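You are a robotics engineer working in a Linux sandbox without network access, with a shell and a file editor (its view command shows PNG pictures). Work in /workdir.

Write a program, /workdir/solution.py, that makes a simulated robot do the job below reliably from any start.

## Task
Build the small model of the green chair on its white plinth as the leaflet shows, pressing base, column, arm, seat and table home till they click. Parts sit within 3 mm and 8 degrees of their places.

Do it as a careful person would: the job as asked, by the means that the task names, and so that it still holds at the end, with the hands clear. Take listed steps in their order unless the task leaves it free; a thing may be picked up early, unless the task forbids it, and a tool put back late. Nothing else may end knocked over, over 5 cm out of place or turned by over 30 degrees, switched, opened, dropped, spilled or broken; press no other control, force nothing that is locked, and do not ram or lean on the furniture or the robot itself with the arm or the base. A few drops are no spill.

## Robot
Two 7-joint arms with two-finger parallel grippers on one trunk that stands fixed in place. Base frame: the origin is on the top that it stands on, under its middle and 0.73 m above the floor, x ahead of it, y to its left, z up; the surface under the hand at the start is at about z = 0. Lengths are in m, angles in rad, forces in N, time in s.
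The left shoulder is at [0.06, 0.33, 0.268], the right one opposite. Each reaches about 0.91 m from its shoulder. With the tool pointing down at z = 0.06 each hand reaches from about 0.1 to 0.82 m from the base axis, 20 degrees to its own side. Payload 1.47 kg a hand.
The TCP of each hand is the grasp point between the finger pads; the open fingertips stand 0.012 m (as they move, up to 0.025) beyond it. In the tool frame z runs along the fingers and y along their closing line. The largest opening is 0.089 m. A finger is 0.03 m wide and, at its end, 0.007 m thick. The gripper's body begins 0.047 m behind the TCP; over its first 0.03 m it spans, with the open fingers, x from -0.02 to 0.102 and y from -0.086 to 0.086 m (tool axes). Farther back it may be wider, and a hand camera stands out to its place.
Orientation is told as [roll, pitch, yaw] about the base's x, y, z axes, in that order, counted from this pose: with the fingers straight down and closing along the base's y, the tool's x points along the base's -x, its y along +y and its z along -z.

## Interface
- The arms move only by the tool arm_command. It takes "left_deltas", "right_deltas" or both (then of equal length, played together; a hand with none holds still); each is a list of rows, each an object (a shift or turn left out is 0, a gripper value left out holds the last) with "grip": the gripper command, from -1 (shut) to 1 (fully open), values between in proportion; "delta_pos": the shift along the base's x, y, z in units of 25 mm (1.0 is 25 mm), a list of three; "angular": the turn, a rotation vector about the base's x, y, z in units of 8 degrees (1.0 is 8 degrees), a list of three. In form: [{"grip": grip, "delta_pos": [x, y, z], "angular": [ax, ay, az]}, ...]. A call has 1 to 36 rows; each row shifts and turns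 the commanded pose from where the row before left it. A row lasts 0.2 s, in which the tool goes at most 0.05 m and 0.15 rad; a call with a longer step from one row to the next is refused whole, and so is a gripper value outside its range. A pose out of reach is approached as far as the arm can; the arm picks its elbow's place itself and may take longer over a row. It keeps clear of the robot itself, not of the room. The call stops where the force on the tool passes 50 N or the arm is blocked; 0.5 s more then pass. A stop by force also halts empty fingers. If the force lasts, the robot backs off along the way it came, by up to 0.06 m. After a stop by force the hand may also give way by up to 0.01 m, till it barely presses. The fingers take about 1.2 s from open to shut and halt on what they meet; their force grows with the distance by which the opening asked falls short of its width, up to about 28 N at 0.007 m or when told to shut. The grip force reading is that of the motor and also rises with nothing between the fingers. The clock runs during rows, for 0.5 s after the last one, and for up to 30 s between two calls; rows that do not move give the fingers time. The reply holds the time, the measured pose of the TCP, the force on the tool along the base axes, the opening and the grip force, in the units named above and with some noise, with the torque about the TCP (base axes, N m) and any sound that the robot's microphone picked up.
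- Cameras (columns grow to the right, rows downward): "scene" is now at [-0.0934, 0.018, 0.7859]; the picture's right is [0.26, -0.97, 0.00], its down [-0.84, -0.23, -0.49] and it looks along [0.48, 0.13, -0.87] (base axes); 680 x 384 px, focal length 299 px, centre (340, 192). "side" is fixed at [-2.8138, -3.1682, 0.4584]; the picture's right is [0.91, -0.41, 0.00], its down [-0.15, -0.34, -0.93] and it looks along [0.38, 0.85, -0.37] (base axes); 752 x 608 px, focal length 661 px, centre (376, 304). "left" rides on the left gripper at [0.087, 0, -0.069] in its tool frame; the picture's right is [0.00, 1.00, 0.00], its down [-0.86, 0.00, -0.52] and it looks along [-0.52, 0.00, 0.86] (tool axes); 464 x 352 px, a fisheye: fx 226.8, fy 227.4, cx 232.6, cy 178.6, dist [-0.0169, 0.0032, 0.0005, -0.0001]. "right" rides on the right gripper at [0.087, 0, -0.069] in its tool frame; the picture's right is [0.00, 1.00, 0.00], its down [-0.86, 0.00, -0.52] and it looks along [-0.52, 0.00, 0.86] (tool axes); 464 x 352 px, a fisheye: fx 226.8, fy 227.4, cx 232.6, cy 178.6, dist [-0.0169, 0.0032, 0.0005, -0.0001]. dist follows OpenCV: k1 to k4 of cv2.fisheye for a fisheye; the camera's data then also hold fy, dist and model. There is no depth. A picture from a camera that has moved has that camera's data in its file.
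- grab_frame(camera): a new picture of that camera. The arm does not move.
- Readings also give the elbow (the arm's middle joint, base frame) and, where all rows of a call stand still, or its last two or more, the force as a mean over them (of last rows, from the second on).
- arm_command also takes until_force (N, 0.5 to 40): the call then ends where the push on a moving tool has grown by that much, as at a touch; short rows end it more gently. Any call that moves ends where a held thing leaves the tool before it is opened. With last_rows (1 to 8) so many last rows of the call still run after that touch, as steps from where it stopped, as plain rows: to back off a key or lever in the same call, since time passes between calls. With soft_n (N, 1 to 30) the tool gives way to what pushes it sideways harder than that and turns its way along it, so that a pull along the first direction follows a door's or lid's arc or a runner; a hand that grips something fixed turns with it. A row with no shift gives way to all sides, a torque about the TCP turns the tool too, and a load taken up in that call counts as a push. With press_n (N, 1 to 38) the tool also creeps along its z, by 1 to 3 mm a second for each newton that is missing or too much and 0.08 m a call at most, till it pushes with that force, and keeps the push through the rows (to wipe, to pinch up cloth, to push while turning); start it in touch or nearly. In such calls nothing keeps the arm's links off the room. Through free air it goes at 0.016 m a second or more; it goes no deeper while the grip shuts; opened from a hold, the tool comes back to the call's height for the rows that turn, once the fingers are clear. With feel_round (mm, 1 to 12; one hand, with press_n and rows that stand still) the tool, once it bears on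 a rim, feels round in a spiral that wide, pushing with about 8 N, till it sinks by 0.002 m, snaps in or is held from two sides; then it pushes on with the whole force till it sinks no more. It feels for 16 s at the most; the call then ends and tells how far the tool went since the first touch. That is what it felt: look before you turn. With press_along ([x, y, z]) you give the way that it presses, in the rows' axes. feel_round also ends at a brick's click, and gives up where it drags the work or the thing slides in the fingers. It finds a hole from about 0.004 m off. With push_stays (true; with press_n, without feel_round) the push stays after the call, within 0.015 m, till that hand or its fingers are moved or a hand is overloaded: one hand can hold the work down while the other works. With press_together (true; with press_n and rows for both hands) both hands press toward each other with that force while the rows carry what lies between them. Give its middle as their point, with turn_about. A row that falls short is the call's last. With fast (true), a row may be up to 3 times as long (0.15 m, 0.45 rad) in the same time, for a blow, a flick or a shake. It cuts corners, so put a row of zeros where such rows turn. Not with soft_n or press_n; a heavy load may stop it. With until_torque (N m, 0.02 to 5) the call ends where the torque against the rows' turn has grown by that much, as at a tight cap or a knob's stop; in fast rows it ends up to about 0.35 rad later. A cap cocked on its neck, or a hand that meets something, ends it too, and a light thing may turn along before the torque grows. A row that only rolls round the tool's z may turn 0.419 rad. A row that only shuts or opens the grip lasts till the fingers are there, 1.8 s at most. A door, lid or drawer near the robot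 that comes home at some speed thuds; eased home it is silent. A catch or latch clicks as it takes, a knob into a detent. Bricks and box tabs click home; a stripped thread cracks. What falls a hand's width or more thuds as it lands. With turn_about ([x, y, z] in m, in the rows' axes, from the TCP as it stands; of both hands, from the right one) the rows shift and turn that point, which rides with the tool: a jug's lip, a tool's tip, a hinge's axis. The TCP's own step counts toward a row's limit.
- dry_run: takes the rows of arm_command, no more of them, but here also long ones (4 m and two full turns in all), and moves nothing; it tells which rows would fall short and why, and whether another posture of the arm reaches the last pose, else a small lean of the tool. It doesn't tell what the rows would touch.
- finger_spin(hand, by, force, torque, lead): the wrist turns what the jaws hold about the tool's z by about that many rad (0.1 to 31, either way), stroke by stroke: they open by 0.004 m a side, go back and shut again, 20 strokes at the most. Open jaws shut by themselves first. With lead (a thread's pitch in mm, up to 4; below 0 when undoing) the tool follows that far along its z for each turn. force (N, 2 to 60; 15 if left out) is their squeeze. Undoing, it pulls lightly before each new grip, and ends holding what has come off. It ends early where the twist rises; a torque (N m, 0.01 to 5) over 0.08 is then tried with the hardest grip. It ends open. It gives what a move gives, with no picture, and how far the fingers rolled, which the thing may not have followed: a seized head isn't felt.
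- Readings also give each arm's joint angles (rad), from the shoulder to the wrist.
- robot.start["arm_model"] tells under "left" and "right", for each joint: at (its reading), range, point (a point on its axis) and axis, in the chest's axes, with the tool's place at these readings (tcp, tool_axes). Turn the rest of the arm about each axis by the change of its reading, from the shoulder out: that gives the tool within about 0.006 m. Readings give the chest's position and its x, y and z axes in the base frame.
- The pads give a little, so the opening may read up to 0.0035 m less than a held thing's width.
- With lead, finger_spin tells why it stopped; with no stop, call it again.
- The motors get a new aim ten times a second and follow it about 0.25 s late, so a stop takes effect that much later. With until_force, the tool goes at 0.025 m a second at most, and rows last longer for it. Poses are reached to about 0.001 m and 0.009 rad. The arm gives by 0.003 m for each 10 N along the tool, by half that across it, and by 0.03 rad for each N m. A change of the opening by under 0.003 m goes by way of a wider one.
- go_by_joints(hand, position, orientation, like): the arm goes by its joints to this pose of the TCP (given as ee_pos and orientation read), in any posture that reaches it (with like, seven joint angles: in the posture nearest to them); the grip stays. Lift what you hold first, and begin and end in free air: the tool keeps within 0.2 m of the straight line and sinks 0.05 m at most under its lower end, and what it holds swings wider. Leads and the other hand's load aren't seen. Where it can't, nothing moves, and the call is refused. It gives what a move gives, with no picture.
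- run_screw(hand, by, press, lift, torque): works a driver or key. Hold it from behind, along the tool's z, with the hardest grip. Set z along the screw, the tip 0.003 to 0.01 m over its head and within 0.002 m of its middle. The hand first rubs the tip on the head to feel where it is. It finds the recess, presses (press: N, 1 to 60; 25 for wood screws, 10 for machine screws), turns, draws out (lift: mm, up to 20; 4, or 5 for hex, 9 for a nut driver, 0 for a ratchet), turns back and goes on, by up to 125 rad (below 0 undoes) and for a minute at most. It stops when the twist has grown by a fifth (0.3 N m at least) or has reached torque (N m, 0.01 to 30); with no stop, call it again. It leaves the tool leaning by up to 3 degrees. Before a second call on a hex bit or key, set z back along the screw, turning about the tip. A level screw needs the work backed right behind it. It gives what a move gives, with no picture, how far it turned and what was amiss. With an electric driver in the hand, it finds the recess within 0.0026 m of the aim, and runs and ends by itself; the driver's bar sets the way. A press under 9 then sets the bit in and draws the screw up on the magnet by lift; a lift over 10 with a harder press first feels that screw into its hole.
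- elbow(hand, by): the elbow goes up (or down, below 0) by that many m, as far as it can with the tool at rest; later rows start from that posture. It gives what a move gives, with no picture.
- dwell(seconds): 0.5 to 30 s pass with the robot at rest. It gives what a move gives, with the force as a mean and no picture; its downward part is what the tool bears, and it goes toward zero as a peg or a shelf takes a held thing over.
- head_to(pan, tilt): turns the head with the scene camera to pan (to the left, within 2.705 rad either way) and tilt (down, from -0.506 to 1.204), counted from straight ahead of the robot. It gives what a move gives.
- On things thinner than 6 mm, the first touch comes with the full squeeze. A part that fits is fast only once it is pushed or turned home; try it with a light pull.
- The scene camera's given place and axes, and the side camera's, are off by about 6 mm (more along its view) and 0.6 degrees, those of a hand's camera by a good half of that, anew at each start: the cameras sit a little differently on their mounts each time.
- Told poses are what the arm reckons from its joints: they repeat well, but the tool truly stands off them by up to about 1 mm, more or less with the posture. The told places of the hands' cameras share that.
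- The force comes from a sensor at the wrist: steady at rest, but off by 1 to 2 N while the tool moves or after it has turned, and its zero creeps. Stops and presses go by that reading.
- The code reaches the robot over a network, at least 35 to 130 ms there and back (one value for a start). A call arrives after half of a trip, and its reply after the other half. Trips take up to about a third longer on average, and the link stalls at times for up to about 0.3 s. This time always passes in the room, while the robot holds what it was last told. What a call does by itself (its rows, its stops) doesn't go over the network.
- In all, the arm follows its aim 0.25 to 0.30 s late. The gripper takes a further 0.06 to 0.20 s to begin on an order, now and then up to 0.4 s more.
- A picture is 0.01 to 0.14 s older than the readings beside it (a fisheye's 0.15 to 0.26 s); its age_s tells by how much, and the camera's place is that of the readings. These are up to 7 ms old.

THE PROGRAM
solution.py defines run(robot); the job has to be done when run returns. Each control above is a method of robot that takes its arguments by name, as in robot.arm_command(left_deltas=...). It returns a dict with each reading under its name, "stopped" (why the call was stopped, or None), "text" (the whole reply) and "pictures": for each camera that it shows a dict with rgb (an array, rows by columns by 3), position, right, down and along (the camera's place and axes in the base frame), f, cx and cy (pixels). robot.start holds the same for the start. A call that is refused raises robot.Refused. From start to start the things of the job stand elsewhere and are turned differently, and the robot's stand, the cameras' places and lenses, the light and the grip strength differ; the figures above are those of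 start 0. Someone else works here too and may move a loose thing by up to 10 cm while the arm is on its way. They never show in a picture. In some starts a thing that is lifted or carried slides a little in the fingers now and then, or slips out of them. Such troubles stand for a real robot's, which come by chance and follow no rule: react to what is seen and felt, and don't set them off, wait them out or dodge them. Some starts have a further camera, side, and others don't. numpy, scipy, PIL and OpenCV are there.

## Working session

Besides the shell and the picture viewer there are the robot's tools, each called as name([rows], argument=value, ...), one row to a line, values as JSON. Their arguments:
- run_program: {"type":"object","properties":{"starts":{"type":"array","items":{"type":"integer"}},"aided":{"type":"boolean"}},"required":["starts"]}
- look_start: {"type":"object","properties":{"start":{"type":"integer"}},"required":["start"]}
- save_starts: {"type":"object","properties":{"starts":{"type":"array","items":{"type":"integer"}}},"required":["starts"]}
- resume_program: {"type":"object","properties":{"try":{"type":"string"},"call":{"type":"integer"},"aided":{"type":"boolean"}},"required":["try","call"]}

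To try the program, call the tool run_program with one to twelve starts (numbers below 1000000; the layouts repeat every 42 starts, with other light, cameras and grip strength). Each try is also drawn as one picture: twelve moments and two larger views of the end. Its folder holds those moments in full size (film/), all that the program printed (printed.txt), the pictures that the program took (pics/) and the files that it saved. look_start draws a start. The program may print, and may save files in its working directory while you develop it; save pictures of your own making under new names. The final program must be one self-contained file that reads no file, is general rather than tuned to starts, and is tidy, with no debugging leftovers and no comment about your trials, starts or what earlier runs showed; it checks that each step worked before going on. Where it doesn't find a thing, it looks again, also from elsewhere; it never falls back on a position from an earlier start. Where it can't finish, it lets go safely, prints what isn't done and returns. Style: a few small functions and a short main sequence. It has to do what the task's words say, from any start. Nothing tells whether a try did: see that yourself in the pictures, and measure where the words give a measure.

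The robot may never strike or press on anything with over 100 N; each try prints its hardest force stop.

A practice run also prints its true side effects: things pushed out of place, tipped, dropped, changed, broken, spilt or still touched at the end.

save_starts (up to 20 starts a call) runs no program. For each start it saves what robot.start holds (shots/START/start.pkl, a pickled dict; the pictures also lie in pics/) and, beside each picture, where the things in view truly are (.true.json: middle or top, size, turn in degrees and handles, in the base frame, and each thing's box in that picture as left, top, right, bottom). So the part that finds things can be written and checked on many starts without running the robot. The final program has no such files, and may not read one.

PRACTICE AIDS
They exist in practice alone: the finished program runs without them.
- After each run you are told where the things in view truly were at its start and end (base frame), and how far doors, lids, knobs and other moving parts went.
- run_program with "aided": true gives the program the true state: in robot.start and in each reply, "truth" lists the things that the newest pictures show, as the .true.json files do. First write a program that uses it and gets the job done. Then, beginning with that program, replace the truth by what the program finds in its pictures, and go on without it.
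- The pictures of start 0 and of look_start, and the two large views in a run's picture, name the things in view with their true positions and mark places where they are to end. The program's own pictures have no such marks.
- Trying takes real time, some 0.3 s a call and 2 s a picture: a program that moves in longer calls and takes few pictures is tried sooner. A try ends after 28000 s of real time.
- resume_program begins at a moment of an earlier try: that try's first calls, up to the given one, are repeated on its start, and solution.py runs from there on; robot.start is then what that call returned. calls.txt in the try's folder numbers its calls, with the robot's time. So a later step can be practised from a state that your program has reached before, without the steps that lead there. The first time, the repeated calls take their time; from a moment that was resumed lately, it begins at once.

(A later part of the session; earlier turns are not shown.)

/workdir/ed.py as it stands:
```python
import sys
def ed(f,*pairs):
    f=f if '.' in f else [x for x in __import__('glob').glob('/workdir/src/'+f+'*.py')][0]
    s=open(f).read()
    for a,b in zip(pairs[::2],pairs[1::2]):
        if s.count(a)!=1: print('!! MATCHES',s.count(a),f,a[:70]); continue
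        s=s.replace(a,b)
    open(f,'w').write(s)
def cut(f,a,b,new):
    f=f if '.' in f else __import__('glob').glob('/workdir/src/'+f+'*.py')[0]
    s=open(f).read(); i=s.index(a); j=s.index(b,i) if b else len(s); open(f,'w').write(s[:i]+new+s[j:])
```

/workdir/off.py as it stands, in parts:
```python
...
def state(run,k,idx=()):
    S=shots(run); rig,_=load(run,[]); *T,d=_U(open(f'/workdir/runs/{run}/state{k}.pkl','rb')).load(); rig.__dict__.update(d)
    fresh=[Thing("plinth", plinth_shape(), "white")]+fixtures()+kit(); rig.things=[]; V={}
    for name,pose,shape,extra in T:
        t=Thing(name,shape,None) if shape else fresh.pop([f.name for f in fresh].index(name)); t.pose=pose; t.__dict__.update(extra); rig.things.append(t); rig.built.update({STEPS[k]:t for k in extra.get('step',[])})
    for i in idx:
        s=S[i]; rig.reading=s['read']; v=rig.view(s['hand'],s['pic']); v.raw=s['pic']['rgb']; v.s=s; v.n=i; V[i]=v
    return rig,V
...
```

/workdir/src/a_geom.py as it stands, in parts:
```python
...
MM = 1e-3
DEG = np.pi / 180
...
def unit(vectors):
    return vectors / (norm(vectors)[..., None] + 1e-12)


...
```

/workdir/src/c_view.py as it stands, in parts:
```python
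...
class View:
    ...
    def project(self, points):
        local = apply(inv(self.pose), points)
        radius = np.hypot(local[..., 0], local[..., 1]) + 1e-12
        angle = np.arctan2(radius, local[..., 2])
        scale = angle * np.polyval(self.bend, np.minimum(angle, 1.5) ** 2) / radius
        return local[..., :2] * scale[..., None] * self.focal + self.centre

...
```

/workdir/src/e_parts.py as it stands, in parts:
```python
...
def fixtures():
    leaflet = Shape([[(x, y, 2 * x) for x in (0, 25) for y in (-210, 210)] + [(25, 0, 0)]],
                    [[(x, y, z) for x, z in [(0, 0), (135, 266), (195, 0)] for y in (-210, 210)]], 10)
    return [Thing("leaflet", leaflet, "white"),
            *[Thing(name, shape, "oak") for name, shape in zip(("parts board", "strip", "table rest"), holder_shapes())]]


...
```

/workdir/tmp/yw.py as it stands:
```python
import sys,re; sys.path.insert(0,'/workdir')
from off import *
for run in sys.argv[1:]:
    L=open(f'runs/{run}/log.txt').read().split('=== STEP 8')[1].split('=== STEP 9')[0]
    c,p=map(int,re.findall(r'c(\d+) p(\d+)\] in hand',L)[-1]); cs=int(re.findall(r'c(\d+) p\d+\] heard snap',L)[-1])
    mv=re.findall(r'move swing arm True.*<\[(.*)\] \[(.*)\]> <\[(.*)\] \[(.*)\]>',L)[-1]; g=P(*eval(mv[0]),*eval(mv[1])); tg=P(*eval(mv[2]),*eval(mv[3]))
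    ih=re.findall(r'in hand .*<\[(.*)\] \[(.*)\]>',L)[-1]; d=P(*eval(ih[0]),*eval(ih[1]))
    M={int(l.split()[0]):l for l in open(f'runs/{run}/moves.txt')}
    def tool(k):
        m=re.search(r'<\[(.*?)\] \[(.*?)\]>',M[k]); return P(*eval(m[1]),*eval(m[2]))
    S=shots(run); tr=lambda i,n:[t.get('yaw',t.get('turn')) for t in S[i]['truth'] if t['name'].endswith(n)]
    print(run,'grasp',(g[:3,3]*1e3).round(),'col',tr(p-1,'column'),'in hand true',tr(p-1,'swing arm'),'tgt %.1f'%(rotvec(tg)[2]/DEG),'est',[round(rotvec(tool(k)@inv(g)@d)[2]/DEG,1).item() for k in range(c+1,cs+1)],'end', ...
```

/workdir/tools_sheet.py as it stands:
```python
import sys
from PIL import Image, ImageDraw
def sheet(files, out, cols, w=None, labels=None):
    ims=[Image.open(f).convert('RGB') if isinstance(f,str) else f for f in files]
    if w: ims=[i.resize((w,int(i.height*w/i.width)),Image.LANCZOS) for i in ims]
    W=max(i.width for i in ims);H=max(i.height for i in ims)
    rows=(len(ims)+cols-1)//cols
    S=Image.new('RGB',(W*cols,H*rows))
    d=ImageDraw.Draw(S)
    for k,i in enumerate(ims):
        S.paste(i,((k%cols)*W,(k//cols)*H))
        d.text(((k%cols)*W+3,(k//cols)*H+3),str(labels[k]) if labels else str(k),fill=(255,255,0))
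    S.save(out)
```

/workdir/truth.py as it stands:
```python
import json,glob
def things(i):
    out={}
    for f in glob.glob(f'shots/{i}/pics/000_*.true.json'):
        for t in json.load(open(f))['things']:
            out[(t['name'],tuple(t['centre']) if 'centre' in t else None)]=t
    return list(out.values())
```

```bash
cd /workdir && cat lg.sh sv.py | head -40; grep -v "sits?\|stem\|in hand\|vs truth" runs/049_start23/log.txt | cut -c1-230 | sed -n '/p8[0-9]\]/,$p' | head -70
```

```text
# usage: sh lg.sh RUN FROMSTEP [N]
sed -n "/=== STEP $2 /,\$p" runs/$1/log.txt | grep -vE "  marks|no route|refused${X:+|$X}" | sed -E "s/^\[ *([0-9]+) c([0-9]+) p([0-9]+)\]/c\2 p\3/; s/, / /g; s/stopped in row [0-9]+ \(.*hand\): //; s/\{'feel_round': 4\}/F/; s/( [0-9.]+ [0-9.-]+ <[^>]*>) [0-9.-]+ [0-9.-]+ <.*/\1/; s/([0-9]\.[0-9][0-9])[0-9]+/\1/g; s/it sank and bears.*/sank/" | cut -c1-${W:-150} | head -${3:-50}
# usage: python sv.py RUN idx... [z=ZOOM@x,y,z(mm)]  -> tmp/a.png
from off import *
run=sys.argv[1]; idx=[int(a) for a in sys.argv[2:] if '=' not in a]; z=[a[2:] for a in sys.argv[2:] if a.startswith('z=')]
rig,V=load(run,idx); ims=[]
for v in V:
    im=v.raw
    if z:
        k,p=z[0].split('@'); k=float(k); uv=v.project(np.array([eval(p)])*MM)[0]
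        im=cv2.warpAffine(v.raw,np.array([[k,0,170-k*uv[0]],[0,k,170-k*uv[1]]]),(340,340),flags=cv2.INTER_CUBIC)
    ims.append(Image.fromarray((255*(im/np.percentile(im,99.5)).clip(0,1)**.8).astype(np.uint8)[::-1,::-1]))
sheet(ims,'tmp/a.png',min(len(ims),4 if z else 3))
[ 843 c391 p81] castor 0.5724 0.7563 <[296.3, 465.0, 1.7] [-21.2, -9.7, -95.9]> 0.5724 0.7425 <[297.3, 467.2, 0.9] [-4.0, -2.2, -116.0]>
[ 858 c402 p84] column 0.5312 0.7452 <[323.2, 418.1, 12.0] [-0.0, 0.0, -0.1]> 0.3812 0.7749 <[323.1, 418.0, 10.7] [-0.3, 0.3, 9.0]>
[ 861 c402 p84] move column False 3.702 left take 1.006 10° leave 0.9627 10° 0 <[3.2, 0.0, 91.2] [179.3, -0.0, -15.7]> <[382.0, 360.0, 12.0] [0.0, 0.0, -12.0]>
[ 869 c407 p85] pregrasp 0.6345 [-0.8, -0.9, 0.5] t0/0
[ 872 c410 p85] width 0.0069 0.0072
[ 884 c418 p86] lowered [-0.687, 0.573, 0.376] [-0.2, 0.0, 0.4]
[ 901 c430 p89] column 0.4388 0.8167 <[381.5, 360.9, 12.6] [0.5, -0.1, 86.4]> 0.4388 0.8066 <[381.5, 360.9, 12.8] [0.3, 0.4, -23.9]>
[ 915 c441 p92] castor 0.6224 0.796 <[297.2, 467.8, 0.5] [-1.3, 1.2, 41.8]> 0.6166 0.7943 <[297.2, 467.3, 0.5] [-3.9, -3.4, -95.6]>
[ 917 c441 p92] move castor True 1.186 right take 0.3996 30° leave 0.08655 30° -0.002 <[11.2, 0.0, 38.5] [173.9, -0.0, -46.6]> <[432.4, 27.9, 16.0] [-0.0, 0.0, 120.0]>
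[ 926 c447 p93] pregrasp 0.7542 [-0.8, -0.8, -0.1] t0/0
[ 931 c450 p93] width 0.0043 0.0044
[ 934 c452 p93] refused right [1.22, 1.319, 0.009, 0.543, 0.328, 0.841, 2.464] [1.202, 1.096, -0.009, 0.76, 0.143, 1.03, 1.608] it found no way there; nothing moved
[ 938 c455 p93] FAILED the castor slipped out of the fingers
[ 965 c476 p97] castor 0 -0.4297 <[358.2, 316.3, 2.0] [7.8, -34.8, 23.6]> 0 -0.4297 <[358.2, 316.3, 2.0] [7.8, -34.8, 23.6]>
[ 996 c491 p102] castor 0.7591 -0.1606 <[508.5, 222.1, 86.7] [-142.1, 8.9, -31.2]> 0.751 -0.1672 <[508.2, 221.3, 92.3] [-137.5, -4.4, -29.0]>
[1017 c505 p106] castor 0 -0.4297 <[358.2, 316.3, 2.0] [7.8, -34.8, 23.6]> 0 -0.4297 <[358.2, 316.3, 2.0] [7.8, -34.8, 23.6]>
[1088 c567 p126] seat 0.656 0.8253 <[598.9, -247.7, -0.0] [24.2, 3.5, -165.0]> 0.656 0.8244 <[598.9, -247.7, -0.0] [24.2, 3.5, -165.0]>
[1092 c567 p126] table 0.5493 0.8498 <[295.6, -160.6, 20.6] [-0.1, -1.3, -3.4]> 0.5493 0.8494 <[295.6, -160.6, 20.6] [-0.1, -1.3, -3.4]>
[1096 c567 p126] star base 0.602 0.9297 <[408.6, -155.4, -1.5] [-0.1, 0.1, -146.9]> 0.602 0.9296 <[408.6, -155.4, -1.5] [-0.1, 0.1, -146.9]>
[1100 c567 p126] tablet 0.9528 0.9263 <[251.0, -82.6, 12.0] [-0.0, 0.0, -3.4]> 0.8028 0.9459 <[250.3, -83.3, 11.5] [1.7, 2.0, 176.4]>
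[1101 c567 p126] bottle 0.3031 0.7974 <[139.7, -90.4, -2.5] [-4.9, 1.6, -84.7]> 0.2772 0.8022 <[139.8, -90.0, -2.2] [-3.2, 2.8, -105.4]>
[1104 c567 p126] swing arm 0.3964 0.9228 <[266.7, 375.5, 26.4] [89.6, -27.6, 48.0]> 0.3964 0.9198 <[266.8, 375.5, 26.3] [89.6, -27.5, 48.0]>
[1108 c567 p126] column 0.1938 0.6019 <[382.5, 360.8, 15.1] [-0.6, -0.8, 98.8]> 0.1938 0.589 <[383.4, 360.7, 78.3] [-124.8, -128.2, 1.9]>
[1112 c567 p126] castor 0.01446 0.8494 <[531.2, 233.1, 0.1] [-1.3, -16.4, -85.7]> 0.01516 0.4949 <[566.3, 60.1, 57.7] [-35.2, -29.0, -19.8]>
[1112 c567 p126] FAILED the castor is nowhere to be seen
[1149 c586 p130] castor 0.4701 0.8063 <[529.4, 243.2, 9.8] [68.9, 78.3, -68.4]> 0.4701 0.7077 <[522.4, 234.1, 12.0] [56.4, 104.8, 50.7]>
[1209 c586 p130] move castor False 9.31 right take 1.69 15° leave 3.143 65° 0.002 <[-18.9, -11.6, 21.6] [-111.3, 35.4, -85.4]> <[448.7, 288.5, 13.4] [-21.9, 10.4, 9.1]>
[1233 c596 p131] pregrasp 0.8636 [-1.2, 0.5, 0.1] t90/90
[1235 c598 p131] met at <[-1.2, 0.8, -7.7] [-0.0, -0.0, -0.0]>
[1236 c599 p131] FAILED something is in the way to the castor
[1300 c665 p151] seat 0.6674 0.8502 <[599.2, -248.1, -0.3] [23.8, 3.6, -165.5]> 0.6674 0.8501 <[599.3, -248.1, -0.3] [23.8, 3.7, -165.5]>
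[1303 c665 p151] table 0.4925 0.8512 <[295.6, -160.7, 20.3] [-0.2, -1.4, -3.5]> 0.4386 0.8509 <[295.6, -160.7, 20.3] [-0.3, -1.4, -3.5]>
[1308 c665 p151] star base 0.5921 0.9381 <[408.6, -155.6, -2.0] [-0.2, -0.1, -147.0]> 0.5921 0.9374 <[408.6, -155.6, -2.0] [-0.2, -0.1, -147.0]>
[1311 c665 p151] tablet 0.9203 0.9485 <[250.9, -82.6, 12.0] [-0.0, 0.0, -3.6]> 0.7703 0.946 <[251.6, -82.9, 11.5] [-0.7, -1.4, -3.3]>
[1312 c665 p151] bottle 0.3275 0.8722 <[140.3, -90.1, -0.9] [-2.1, 1.2, -82.7]> 0.3275 0.584 <[141.3, -89.8, 27.2] [146.0, -102.3, -2.5]>
[1316 c665 p151] swing arm 0.387 0.9269 <[266.7, 375.7, 24.5] [89.7, -26.9, 47.5]> 0.387 0.9268 <[266.7, 375.8, 24.5] [89.7, -26.9, 47.5]>
[1319 c665 p151] column 0.2634 0.6063 <[383.6, 360.9, 79.7] [-133.5, -117.6, 4.2]> 0.3024 0.2698 <[382.7, 359.9, 23.7] [-0.9, 0.1, 83.3]>
[1321 c665 p151] castor 0.2378 0.8989 <[532.0, 242.5, 7.4] [77.3, 48.7, -77.2]> 0.2325 0.2398 <[81.2, 0.7, 108.6] [153.9, -29.9, -56.9]>
[1321 c665 p151] FAILED the castor is nowhere to be seen
[1354 c686 p155] castor 0.512 0.6705 <[528.9, 243.2, 8.8] [68.4, 71.5, -60.5]> 0.508 0.6573 <[522.3, 234.5, 7.8] [-80.3, 56.6, -75.4]>
[1413 c686 p155] move castor False 9.967 left take 1.528 15° leave 3.804 56° 0.004 <[-14.0, -18.0, 20.4] [-107.1, 35.7, -61.8]> <[457.1, 290.0, 13.4] [-26.0, -6.6, 87.3]>
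[1429 c692 p156] pregrasp 0.7431 [-1.4, 0.3, 0.1] t90/90
[1431 c694 p156] met at <[0.5, 0.3, -7.1] [0.2, 0.2, -0.0]>
[1432 c695 p156] FAILED something is in the way to the castor
[1449 c715 p160] castor 0.5444 0.6673 <[531.4, 243.0, 8.0] [72.2, 59.1, -76.1]> 0.5377 0.6705 <[536.9, 236.0, 3.2] [-20.1, -49.2, 57.5]>
[1536 c715 p160] move castor False 11.46 left take 2.201 33° leave 1.894 30° 0 <[26.3, 0.0, 6.5] [90.0, -0.0, -155.9]> <[458.2, 295.3, 20.1] [17.5, -88.8, 17.5]>
[1553 c723 p161] pregrasp 0.5299 [-0.9, 0.2, 0.1] t90/90
[1554 c725 p161] met at <[0.3, 0.1, -6.1] [-0.1, 0.1, -0.2]>
[1555 c726 p161] FAILED something is in the way to the castor
[1574 c746 p165] castor 0.5572 0.7334 <[529.8, 243.1, 9.7] [79.7, 64.7, -59.7]> 0.5572 0.6891 <[522.3, 237.7, 7.0] [107.7, -17.4, 130.0]>
[1640 c746 p165] move castor False 11.17 left take 3.324 18° leave 1.121 10° 0 <[24.9, 0.0, 11.7] [0.0, -80.0, 0.0]> <[443.8, 296.7, 20.1] [60.5, -74.4, 60.5]>
[1656 c753 p166] pregrasp 0.6426 [-1.5, 0.5, 0.1] t90/90
[1659 c756 p166] width 0.014 0.0167
[1660 c757 p166] FAILED the castor slipped out of the fingers
[1664 c761 p166] END cpu 452.7
```

```bash
cd /workdir && python tmp/yw.py 049_start30 2>&1 | tail -5; grep -n "=== STEP 8" -A22 runs/049_start30/log.txt | cut -c1-220
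```

```text
049_start30 grasp [-21.  16.  27.] col [0.0] in hand true [-90.0] tgt -0.1 est [-0.2, -0.2, -1.8] end [-92.0]
150:[1448 c766 p143] === STEP 8 swing arm cpu 206.5
151-[1466 c781 p146] swing arm 0.5386 0.9271 <[132.0, 432.5, -1.1] [-0.0, -2.3, 0.4]> 0.5386 0.5075 <[45.8, 493.0, 99.9] [-100.0, 77.8, -126.8]>
152-[1475 c781 p146] move swing arm False 4.807 left take 1.174 16° leave 1.665 15° 0 <[-80.7, 64.8, 92.1] [110.1, 127.0, -14.5]> <[416.9, 16.3, 0.1] [-0.4, -0.8, -58.1]>
153-[1483 c788 p147] pregrasp 0.8772 [-0.8, 0.1, -1.2] t2/2
154-[1486 c791 p147] width 0.012 0.0116
155-[1493 c797 p148] in hand 0.6135 0.6401 <[1.4, -0.2, 1.3] [-0.7, -0.9, 1.0]>
156-[1493 c797 p148]    vs truth [-0.0, 0.3, -1.1] t2/1 parent [0.0, 0.0, 0.0]
157-[1496 c799 p148] lowered [0.025, -0.634, -1.443] [0.0, 0.2, 0.9]
158-[1513 c812 p151] swing arm 0.5445 0.975 <[417.8, 14.1, 0.0] [-2.5, 1.1, -57.2]> 0.5445 0.9745 <[417.8, 14.1, 0.0] [-2.5, 1.1, -57.2]>
159-[1514 c812 p151] move swing arm True 0.4095 left take 0.02677 8° leave 0.1577 10° 0 <[-20.8, 15.6, 26.9] [-167.2, 55.7, 14.6]> <[409.5, 304.0, 111.4] [-0.0, 0.0, -0.1]>
160-[1520 c817 p152] pregrasp 0.9399 [0.5, -0.3, -0.0] t2/3
161-[1523 c820 p152] width 0.0069 0.0068
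162-[1542 c833 p155] in hand 0.9047 0.9473 <[-0.7, 0.1, 0.2] [-0.1, -0.3, -0.1]>
163-[1542 c833 p155]    vs truth [-0.2, -0.2, -0.3] t0/0 parent [-0.01, -0.056, -0.025]
164-[1545 c835 p155] lowered [-0.562, 0.426, 13.819] [-0.4, -0.2, -0.4]
165-[1564 c836 p155] heard snap
166-[1564 c836 p155] felt 1 [-1.162, 1.526, -0.981] [-0.868, -1.092, -1.628] [1.2, 1.3, 2.1] None
167-[1582 c848 p157] check 0.9296 [0.0, 0.5, -0.2] t0/0
168-[1582 c848 p157] sits? swing arm [-0.47, 0.342, -0.955] 1.76
169-[1582 c848 p157] === STEP 9 seat cpu 223.6
170-[1606 c863 p160] seat 0.7381 0.7107 <[269.0, 550.5, 13.2] [4.7, 16.9, -26.8]> 0.7381 0.4331 <[338.5, 511.0, 40.3] [-71.3, 15.0, 133.5]>
171-[1608 c863 p160] move seat True 0.4758 left take 0.3809 35° leave 0.09494 18° 0 <[76.8, 0.0, 116.1] [-117.7, -117.7, 18.3]> <[409.0, 304.3, 119.1] [-0.0, 0.0, -0.1]>
172-[1615 c868 p161] pregrasp 0.5943 [0.2, -0.4, -1.1] t17/17
```

```bash
cd /workdir; for r in runs/04[789]_*; do echo $r $(sed -n '/=== STEP 8/,/=== STEP 9/p' $r/log.txt | grep -E "lowered \[[^,]*,[^,]*, [1-9]|felt|snap|pressed" | sed -E 's/^\[[^]]*\] //; s/([0-9]\.[0-9])[0-9]+/\1/g; s/stopped in row.*//' | cut -c1-62 | tr '\n' ';'); done | cut -c1-330
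```

```text
runs/047_start1 heard snap;lowered [-0.8, -0.3, 1.1] [0.0, -0.5, -2.7];pressed 3 {} [-0.5, -0.2, 1.0] [-1.6, 0.6, 2.6] None;
runs/047_start12 lowered [0.0, 0.0, 15.5] [0.0, -0.5, -0.3];heard snap;pressed 3 {'feel_round': 4} [-0.4, -0.5, 0.2] [-0.1, -0.2, 0.9;
runs/047_start14 lowered [0.5, -0.3, 15.7] [1.4, 1.0, -1.3];heard snap;pressed 3 {'feel_round': 4} [0.9, 0.8, 1.4] [0.7, 0.6, 0.8] ;
runs/047_start2 lowered [0.8, -0.0, 14.5] [0.1, -0.4, 1.0];heard snap;pressed 3 {'feel_round': 4} [1.0, -0.7, -0.4] [0.1, -0.3, 1.0];
runs/047_start26 lowered [-0.4, -0.4, 13.6] [0.0, 0.4, -0.1];lowered [0.5, 0.0, 15.9] [0.1, -0.9, 0.6];heard snap;pressed 3 {'feel_round': 4} [0.6, -1.3, 0.3] [-0.4, -0.1, 0.3];
runs/047_start4 lowered [-0.3, 0.2, 14.6] [-0.5, -0.1, -0.7];heard snap;pressed 3 {'feel_round': 4} [-0.6, 0.3, -0.1] [-0.9, -0.7, -1.;
runs/047_start40 lowered [1.0, 0.4, 16.2] [1.5, 0.4, -1.0];heard snap;pressed 3 {'feel_round': 4} [1.4, 0.9, 2.2] [0.1, -0.4, 0.6] ;
runs/048_start10 lowered [2.3, -1.5, 42.3] [0.1, 0.0, -0.1];felt 1 [2.3, -1.0, 40.7] [0.5, 0.6, -1.6] [0.4, 0.2, 1.6] None;pressed 3 [1.0, -1.4, 40.2] [-0.2, 0.0, 0.0] [0.5, 0.1, 2.4] N;felt 3 [1.2, -0.7, 40.6] [-0.1, 0.3, -1.1] [0.7, 0.0, 1.5] Non;pressed 5 [0.4, -1.8, 40.3] [-0.2, -0.3, 0.8] [1.6, -0.1, 4.4];felt 6 [-1.3, -1.6
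runs/048_start13 lowered [1.0, -0.2, 16.6] [-0.4, -0.3, 0.3];heard snap;felt 1 [-0.4, 0.2, 0.4] [-0.0, -0.1, -0.0] [-0.2, -0.2, -0.1] ;
runs/048_start3 heard snap;lowered [0.0, 0.2, 2.3] [-0.3, 0.0, -0.2];
runs/048_start34
runs/048_start5 lowered [0.6, -0.3, 16.0] [0.3, 0.0, 0.8];felt 1 [1.4, -1.9, 1.3] [0.0, -0.0, 0.2] [0.0, -0.1, 0.7] ;heard snap;pressed 3 [1.8, -1.9, 0.3] [0.0, -0.1, 0.1] [-0.1, -0.9, 2.8] ;
runs/048_start6 heard snap;lowered [-0.0, 0.1, 1.0] [-0.1, -1.2, -1.0];
runs/048_start9 heard snap;
runs/049_start15 heard snap;
runs/049_start21 heard snap;lowered [0.0, -0.6, 1.0] [1.6, 1.3, -1.4];
runs/049_start23
runs/049_start24 lowered [0.0, 0.1, 15.8] [0.2, -0.1, 0.1];felt 1 [1.0, -0.7, 1.6] [0.1, -0.7, -0.0] [0.1, 0.1, 0.4] ;heard snap;pressed 3 [1.2, -0.6, 0.8] [-0.0, -0.0, -0.1] [0.3, -0.4, 2.3];
runs/049_start27 lowered [0.7, 0.6, 18.1] [0.1, 0.1, 1.0];heard snap;felt 1 [-0.2, -2.4, 1.1] [0.2, -0.3, -0.0] [0.0, -0.4, 0.3] ;
runs/049_start30 lowered [-0.5, 0.4, 13.8] [-0.4, -0.2, -0.4];heard snap;felt 1 [-1.1, 1.5, -0.9] [-0.8, -1.0, -1.6] [1.2, 1.3, 2.1] No;
runs/049_start31 lowered [0.7, 0.1, 16.2] [-0.4, 0.5, 0.0];heard snap;felt 1 [-0.6, 0.8, 1.4] [0.2, -0.0, 0.0] [0.6, 0.0, 0.4] ;
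```

```bash
cd /workdir && python sv.py 049_start23 127 128 129 130 131 155 160 165 z=4@530,240,8 2>&1 | tail -3
```

```text
(no output)
```

View /workdir/tmp/a.png

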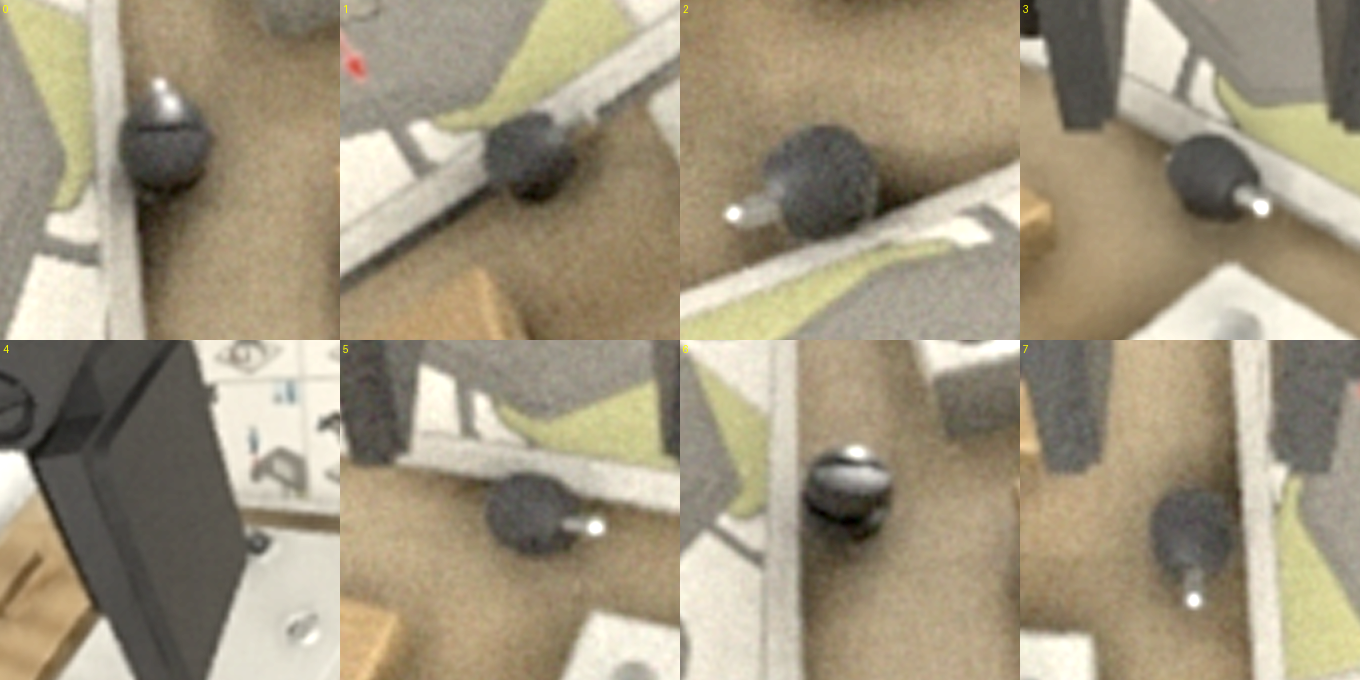

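```bash
cd /workdir && cat off.py | cut -c1-260; grep -E "leaflet|plinth" runs/049_start23/log.txt | cut -c1-200; python - <<'E'
import pickle
from truth import things
for t in things(23):
    print(t['name'],t.get('centre'),t.get('size'),t.get('yaw'), t.get('top'))
E
```

```text
import pickle, numpy as np, cv2, sys, time, types, glob, os
from PIL import Image
from tools_sheet import sheet
def _f(x):
    if isinstance(x,np.ndarray) and x.shape==(4,4): return '<%s %s>'%(np.round(x[:3,3]*1e3,1).tolist(),np.round(rotvec(x)/DEG,1).tolist())
    if isinstance(x,np.ndarray): return str(np.round(x,3).tolist())
    if isinstance(x,(float,np.floating)): return '%.4g'%x
    return str(x)
VERBOSE=[0]
def log(*a):
    if VERBOSE[0]: print(*map(_f,a))
def say(*a): print(*map(_f,a))
for f in sorted(glob.glob('/workdir/src/*.py')): exec(compile(open(f).read(),f,'exec'))
np.set_printoptions(precision=2,suppress=True,linewidth=200)
def shots(run):
    out=[]
    with open(f'/workdir/runs/{run}/shots.pkl','rb') as f:
        while 1:
            try: out.append(pickle.load(f))
            except EOFError: return out
def pin_y(run):
    i=int(run.split('start')[1])%42
    return .104+{25:50,9:400,**{k:100 for k in (2,3,6,13,22,34,37)},**{k:200 for k in (30,31,41)}}.get(i,0)/1e3
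def load(run,idx=None):
    S=shots(run); r0=dict(S[0]['read']); r0.setdefault('arm_model',pickle.load(open('/workdir/shots/0/start.pkl','rb'))['arm_model'])
    r0['pictures']={**pickle.load(open('/workdir/shots/0/start.pkl','rb'))['pictures'],**({s['hand']:s['pic'] for s in S[:2]} if S[0]['hand']!=S[1]['hand'] else {})}
    rig=Rig(types.SimpleNamespace(start=r0)); V=[]
    for i,s in enumerate(S):
        if idx is not None and i not in idx: continue
        rig.reading=s['read']; v=rig.view(s['hand'],s['pic']); v.raw=s['pic']['rgb']; v.s=s; v.n=i; V.append(v)
    if os.path.exists(f'/workdir/tmp/{run}.mount'):
        for h,m in pickle.load(open(f'/workdir/tmp/{run}.mount','rb')).items(): rig.cameras[h].mount=m
    return rig,V
def truths(V):
    out=[]
    for v in V[::-1]:
        for t in v.s['truth'] or []:
            if not any(o['name']==t['name'] and norm(np.subtract(o['centre'],t['centre']))<(.012 if 'castor' in t['name'] or 'marker' in t['name'] else .2) for o in out): out.append(t)
    return out
def overlay(v,thing,pose,size=300,others=(),zoom=1.15):
    p,o,e,c=outline_errors(thing,pose,v,2,others); uv=v.project(apply(pose,thing.shape.corners))
    m=(uv.min(0)+uv.max(0))/2; k=size/(np.ptp(uv,axis=0).max()*zoom+8)
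    im=cv2.warpAffine(v.raw,np.array([[k,0,size/2-k*m[0]],[0,k,size/2-k*m[1]]]),(size,size),flags=cv2.INTER_CUBIC)
    im=(255*(im/max(np.percentile(im,99),1)).clip(0,1)**.75).astype(np.uint8)
    for q,ee,cc in zip((v.project(p)-m)*k+size/2,e,c): cv2.circle(im,q.round().astype(int),1,(0,255,0) if abs(ee)<1 and cc>.4 else (255,0,0),-1)
    return Image.fromarray(im)
SURVEYS=[os.path.basename(p) for p in sorted(glob.glob('/workdir/runs/02[45]_*'))]
class _U(pickle.Unpickler):
    def persistent_load(s,n): return globals()[n]
def state(run,k,idx=()):
    S=shots(run); rig,_=load(run,[]); *T,d=_U(open(f'/workdir/runs/{run}/state{k}.pkl','rb')).load(); rig.__dict__.update(d)
    fresh=[Thing("plinth", plinth_shape(), "white")]+fixtures()+kit(); rig.things=[]; V={}
    for name,pose,shape,extra in T:
        t=Thing(name,shape,None) if shape else fresh.pop([f.name for f in fresh].index(name)); t.pose=pose; t.__dict__.update(extra); rig.things.append(t); rig.built.update({STEPS[k]:t for k in extra.get('step',[])})
    for i in idx:
        s=S[i]; rig.reading=s['read']; v=rig.view(s['hand'],s['pic']); v.raw=s['pic']['rgb']; v.s=s; v.n=i; V[i]=v
    return rig,V
def P(x,y,z,*r): return shift(np.array([x,y,z])*MM)@turn(np.array(r or (0,0,0))*DEG)
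def lean(T): return '%d°'%round(np.arccos(np.clip(-T[2,2],-1,1))/DEG)
[  82 c68 p24] leaflet 1.239 <[539.5, 103.9, 0.0] [0.0, 0.0, -0.0]>
[ 234 c68 p24] plinth <[408.3, 103.3, 0.0] [-0.0, 0.0, 0.0]> [0.735, 0.485]
[ 275 c81 p28] plinth <[407.6, 104.0, 0.0] [-0.0, -0.0, -0.0]>
model castor [0.195, 0.254, 0.011] [0.016, 0.016, 0.022] 169.0 None
model castor [0.298, 0.469, 0.011] [0.016, 0.016, 0.022] 0.0 None
model castor [0.256, 0.155, 0.011] [0.016, 0.016, 0.022] -88.0 None
model castor [0.177, 0.201, 0.011] [0.016, 0.016, 0.022] 23.0 None
model castor [0.141, 0.11, 0.011] [0.016, 0.016, 0.022] 94.0 None
model tablet [0.252, -0.082, 0.03] [0.053, 0.004, 0.035] -93.0 None
model bottle [0.141, -0.09, 0.023] [0.018, 0.018, 0.045] 156.0 None
model sign [0.204, -0.079, 0.027] [0.06, 0.004, 0.03] -93.0 None
model star base [0.417, -0.156, 0.022] [0.164, 0.157, 0.044] -93.0 None
model column [0.324, 0.419, 0.051] [0.014, 0.014, 0.079] -90.0 None
model swing arm [0.231, 0.322, 0.015] [0.074, 0.094, 0.089] 15.0 None
model seat [0.459, 0.063, 0.074] [0.118, 0.151, 0.119] 18.0 None
model table [0.24, -0.211, 0.027] [0.137, 0.127, 0.016] -93.0 None
leaflet [0.635, 0.104, 0.133] [0.42, 0.193, 0.265] -90.0 None
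castor strip [0.231, 0.112, 0.007] [0.22, 0.044, 0.014] -77.0 None
model parts board [0.361, 0.349, 0.014] [0.2, 0.285, 0.028] -90.0 None
```

```bash
cd /workdir && ls runs/049_start23/*.pkl | head -20 | tr '\n' ' '; cat > tmp/led.py <<'E'
import sys; sys.path.insert(0,'/workdir')
from off import *
rig,V=state('049_start23',5,[127,128,129,130,152,153,154,155,157,158,160,165])
ims=[]
for v in V.values():
    k=5; uv=v.project(np.array([[540,225,6]])*MM)[0]
    M=np.array([[k,0,170-k*uv[0]],[0,k,170-k*uv[1]]])
    im=cv2.warpAffine(v.raw,M,(340,340),flags=cv2.INTER_CUBIC)
    im=(255*(im/np.percentile(im,99.5)).clip(0,1)**1.2).astype(np.uint8).copy()
    for (x,z),c in zip(eval(sys.argv[1]),[(255,0,0),(0,255,0),(0,0,255),(255,0,255),(0,255,255)]):
        p=v.project(np.array([(x,y,z) for y in range(205,230,3)])*MM)
        for q in p@M[:,:2].T+M[:,2]: cv2.circle(im,q.round().astype(int),1,c,-1)
    d=unit(v.eye-np.array([.54,.225,.006])); cv2.putText(im,'%d'%(np.arctan2(d[2],-d[0])/DEG),(30,20),0,.6,(255,0,0),2)
    ims.append(Image.fromarray(im))
sheet(ims,'tmp/a.png',4)
E
python tmp/led.py "[(539,0),(539,8),(545,12),(551,8),(551,0)]"
```

```text
runs/049_start23/shots.pkl runs/049_start23/state0.pkl runs/049_start23/state1.pkl runs/049_start23/state2.pkl runs/049_start23/state3.pkl runs/049_start23/state4.pkl runs/049_start23/state5.pkl 
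```

View /workdir/tmp/a.png

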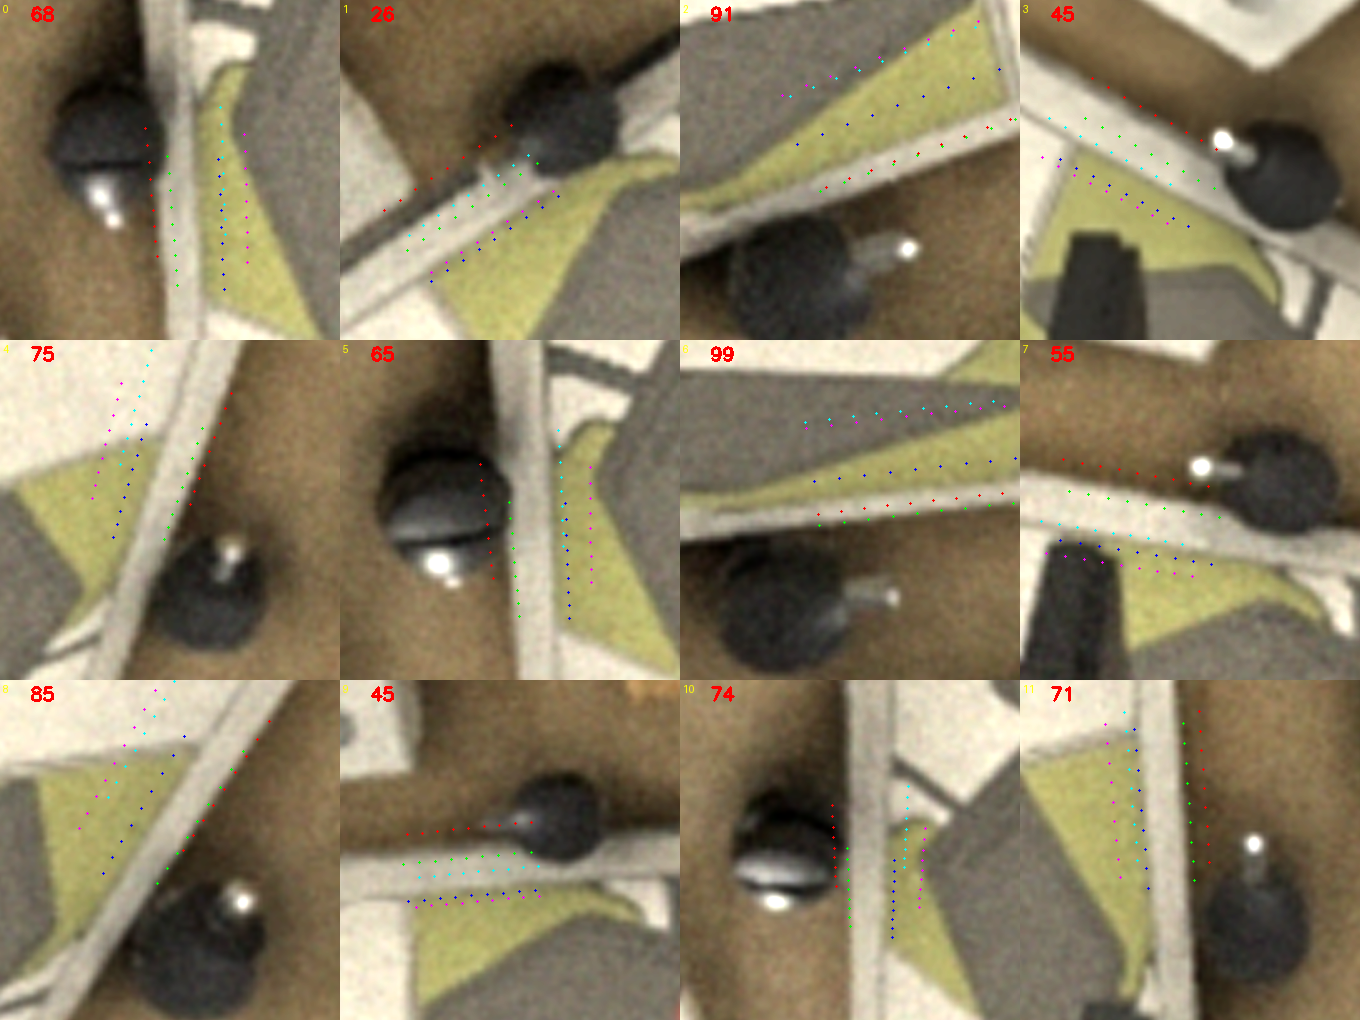

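```bash
cd /workdir && python - <<'E'
from ed import *
ed('e','''[[(x, y, z) for x, z in [(0, 0), (135, 266), (195, 0)] for y in (-210, 210)]], 10)''','''[[(x, y, z) for x, z in [(-1, 0), (-1, 10), (135, 270), (195, 0)] for y in (-210, 210)]], 7)''')
E
cat fin.py | head -20; python fin.py 049_start27 049_start30 049_start31 049_start15 049_start21 049_start24 2>&1 | cut -c1-250 | head -30; X="width|pregrasp" W=170 sh lg.sh 049_start27 11 24
```

```text
# usage: python fin.py RUN... -> last true places relative to the pin
from off import *
for run in sys.argv[1:]:
    last={}
    for s in shots(run):
        for t in s['truth'] or []: last[t['name']]=t
    print(run,' | '.join('%s %s y%d t%d'%(n[6:10],np.round((np.array(t['centre'])-(0,pin_y(run)-.104,0))*1e3).astype(int).tolist(),t.get('yaw',t.get('turn',0)),t.get('tilt',0)) for n,t in sorted(last.items()) if n[:5]=='model' and 'castor' not in n or 'sign' in n).replace(', ',' '))
049_start27 bott [225 160 217] y-11 t0 | colu [409 104 89] y90 t0 | part [377 369 14] y-90 t0 | seat [414 104 180] y-90 t0 | sign [310 104 31] y90 t0 | star [403 99 54] y127 t0 | swin [370 133 155] y-90 t0 | tabl [276 111 200] y-90 t0 | tabl [235 -20
049_start30 bott [227 163 217] y72 t0 | colu [409 104 89] y0 t0 | part [361 349 14] y-90 t0 | seat [414 104 180] y-90 t0 | sign [310 104 31] y-90 t0 | star [403 100 54] y126 t0 | swin [371 134 155] y-92 t0 | tabl [278 114 200] y-90 t0 | tabl [274 -16
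049_start31 bott [226 160 217] y-75 t0 | colu [409 104 89] y0 t0 | part [371 358 14] y-86 t0 | seat [414 104 180] y-90 t0 | sign [310 104 31] y-90 t0 | star [403 100 54] y126 t0 | swin [370 133 155] y-90 t0 | tabl [276 111 200] y-90 t0 | tabl [274 -1
049_start15 bott [226 161 217] y62 t0 | colu [409 104 89] y90 t0 | part [361 349 14] y-90 t0 | seat [414 104 180] y-90 t0 | sign [310 105 31] y-90 t0 | star [411 111 54] y-18 t0 | swin [370 133 155] y-90 t0 | tabl [276 112 200] y-90 t0 | tabl [278 -1
049_start21 bott [227 161 217] y129 t0 | colu [409 104 89] y90 t0 | part [361 349 14] y-90 t0 | seat [414 104 180] y-91 t0 | sign [310 104 31] y-91 t0 | star [411 111 54] y-18 t0 | swin [370 134 155] y-90 t0 | tabl [277 113 200] y-90 t0 | tabl [274 -
049_start24 bott [225 159 217] y37 t0 | colu [409 104 89] y90 t0 | part [365 356 14] y-87 t0 | seat [414 104 180] y-90 t0 | sign [310 104 31] y-90 t0 | star [403 100 54] y126 t0 | swin [370 133 155] y-90 t0 | tabl [276 111 200] y-90 t0 | tabl [271 -1
c843 p157 === STEP 11 tablet cpu 228.8
c856 p160 tablet 0.78 0.88 <[233.9 -122.3 12.0] [-0.0 0.0 0.6]>
c856 p160 move tablet True 0.18 left take 0.02 0° leave 0.15 0° -0.00 <[0.0 0.0 44.5] [127.3 -127.3 0.0]> <[247.1 97.4 200.9] [-0.0 -0.0 -0.1]>
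c880 p164 in hand 0.22 0.37 <[0.2 2.9 -1.2] [1.2 -0.4 -0.2]>
c880 p164    vs truth [-1.4 0.3 -2.2] t1/0 parent [-0.29 -0.66 -0.35]
c882 p164 lowered [0.76 -0.26 4.37] [0.1 0.3 1.5]
c883 p164 felt 2 [-0.63 -1.66 -1.32] [0.12 0.15 0.39] [0.3 -0.1 1.3] sank
c893 p166 check 0.70 [0.1 0.6 -1.9] t0/0
c893 p166 sits? tablet [-0.06 -1.87 -0.32] 0.44
c893 p166 === STEP 12 bottle cpu 235
c907 p169 bottle 0.54 0.65 <[316.6 321.3 10.5] [0.7 -0.8 131.8]>
c907 p169 move bottle True 0.19 right take 0.00 1° leave 0.18 0° -0.00 <[0.0 0.0 40.5] [0.0 180.0 0.0]> <[225.2 159.9 192.2] [-0.0 -0.0 14.9]>
c936 p173 in hand 0.41 0.58 <[-2.1 -0.2 -0.1] [-0.4 0.1 -0.0]>
c936 p173    vs truth [-1.1 0.1 0.4] t0/1 parent [-0.63 -0.66 0.96]
c938 p173 lowered [-0.54 0.82 12.99] [-0.2 -0.5 1.4]
c939 p173 felt 2 [-1.54 0.62 1.59] [-0.73 -0.22 0.10] [0.5 -0.4 1.6] sank
c950 p175 check 0.86 [-0.1 -0.6 -2.1] t0/0
c950 p175 sits? bottle [-0.28 -0.38 0.22] 0.97
c963 p177 check 0.90 [-1.2 0.1 -1.3] t0/0
c963 p177 sits? sign [-1.37 -0.49 -0.75] 0.40
c970 p179 check 0.50 [-1.0 -0.3 -1.8] t0/0
c970 p179 sits? tablet [-0.11 -2.57 -1.24] 0.65
c977 p181 check 0.73 [0.1 -1.7 -2.5] t0/0
c977 p181 sits? bottle [0.13 -1.47 -0.14] 1.20
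```

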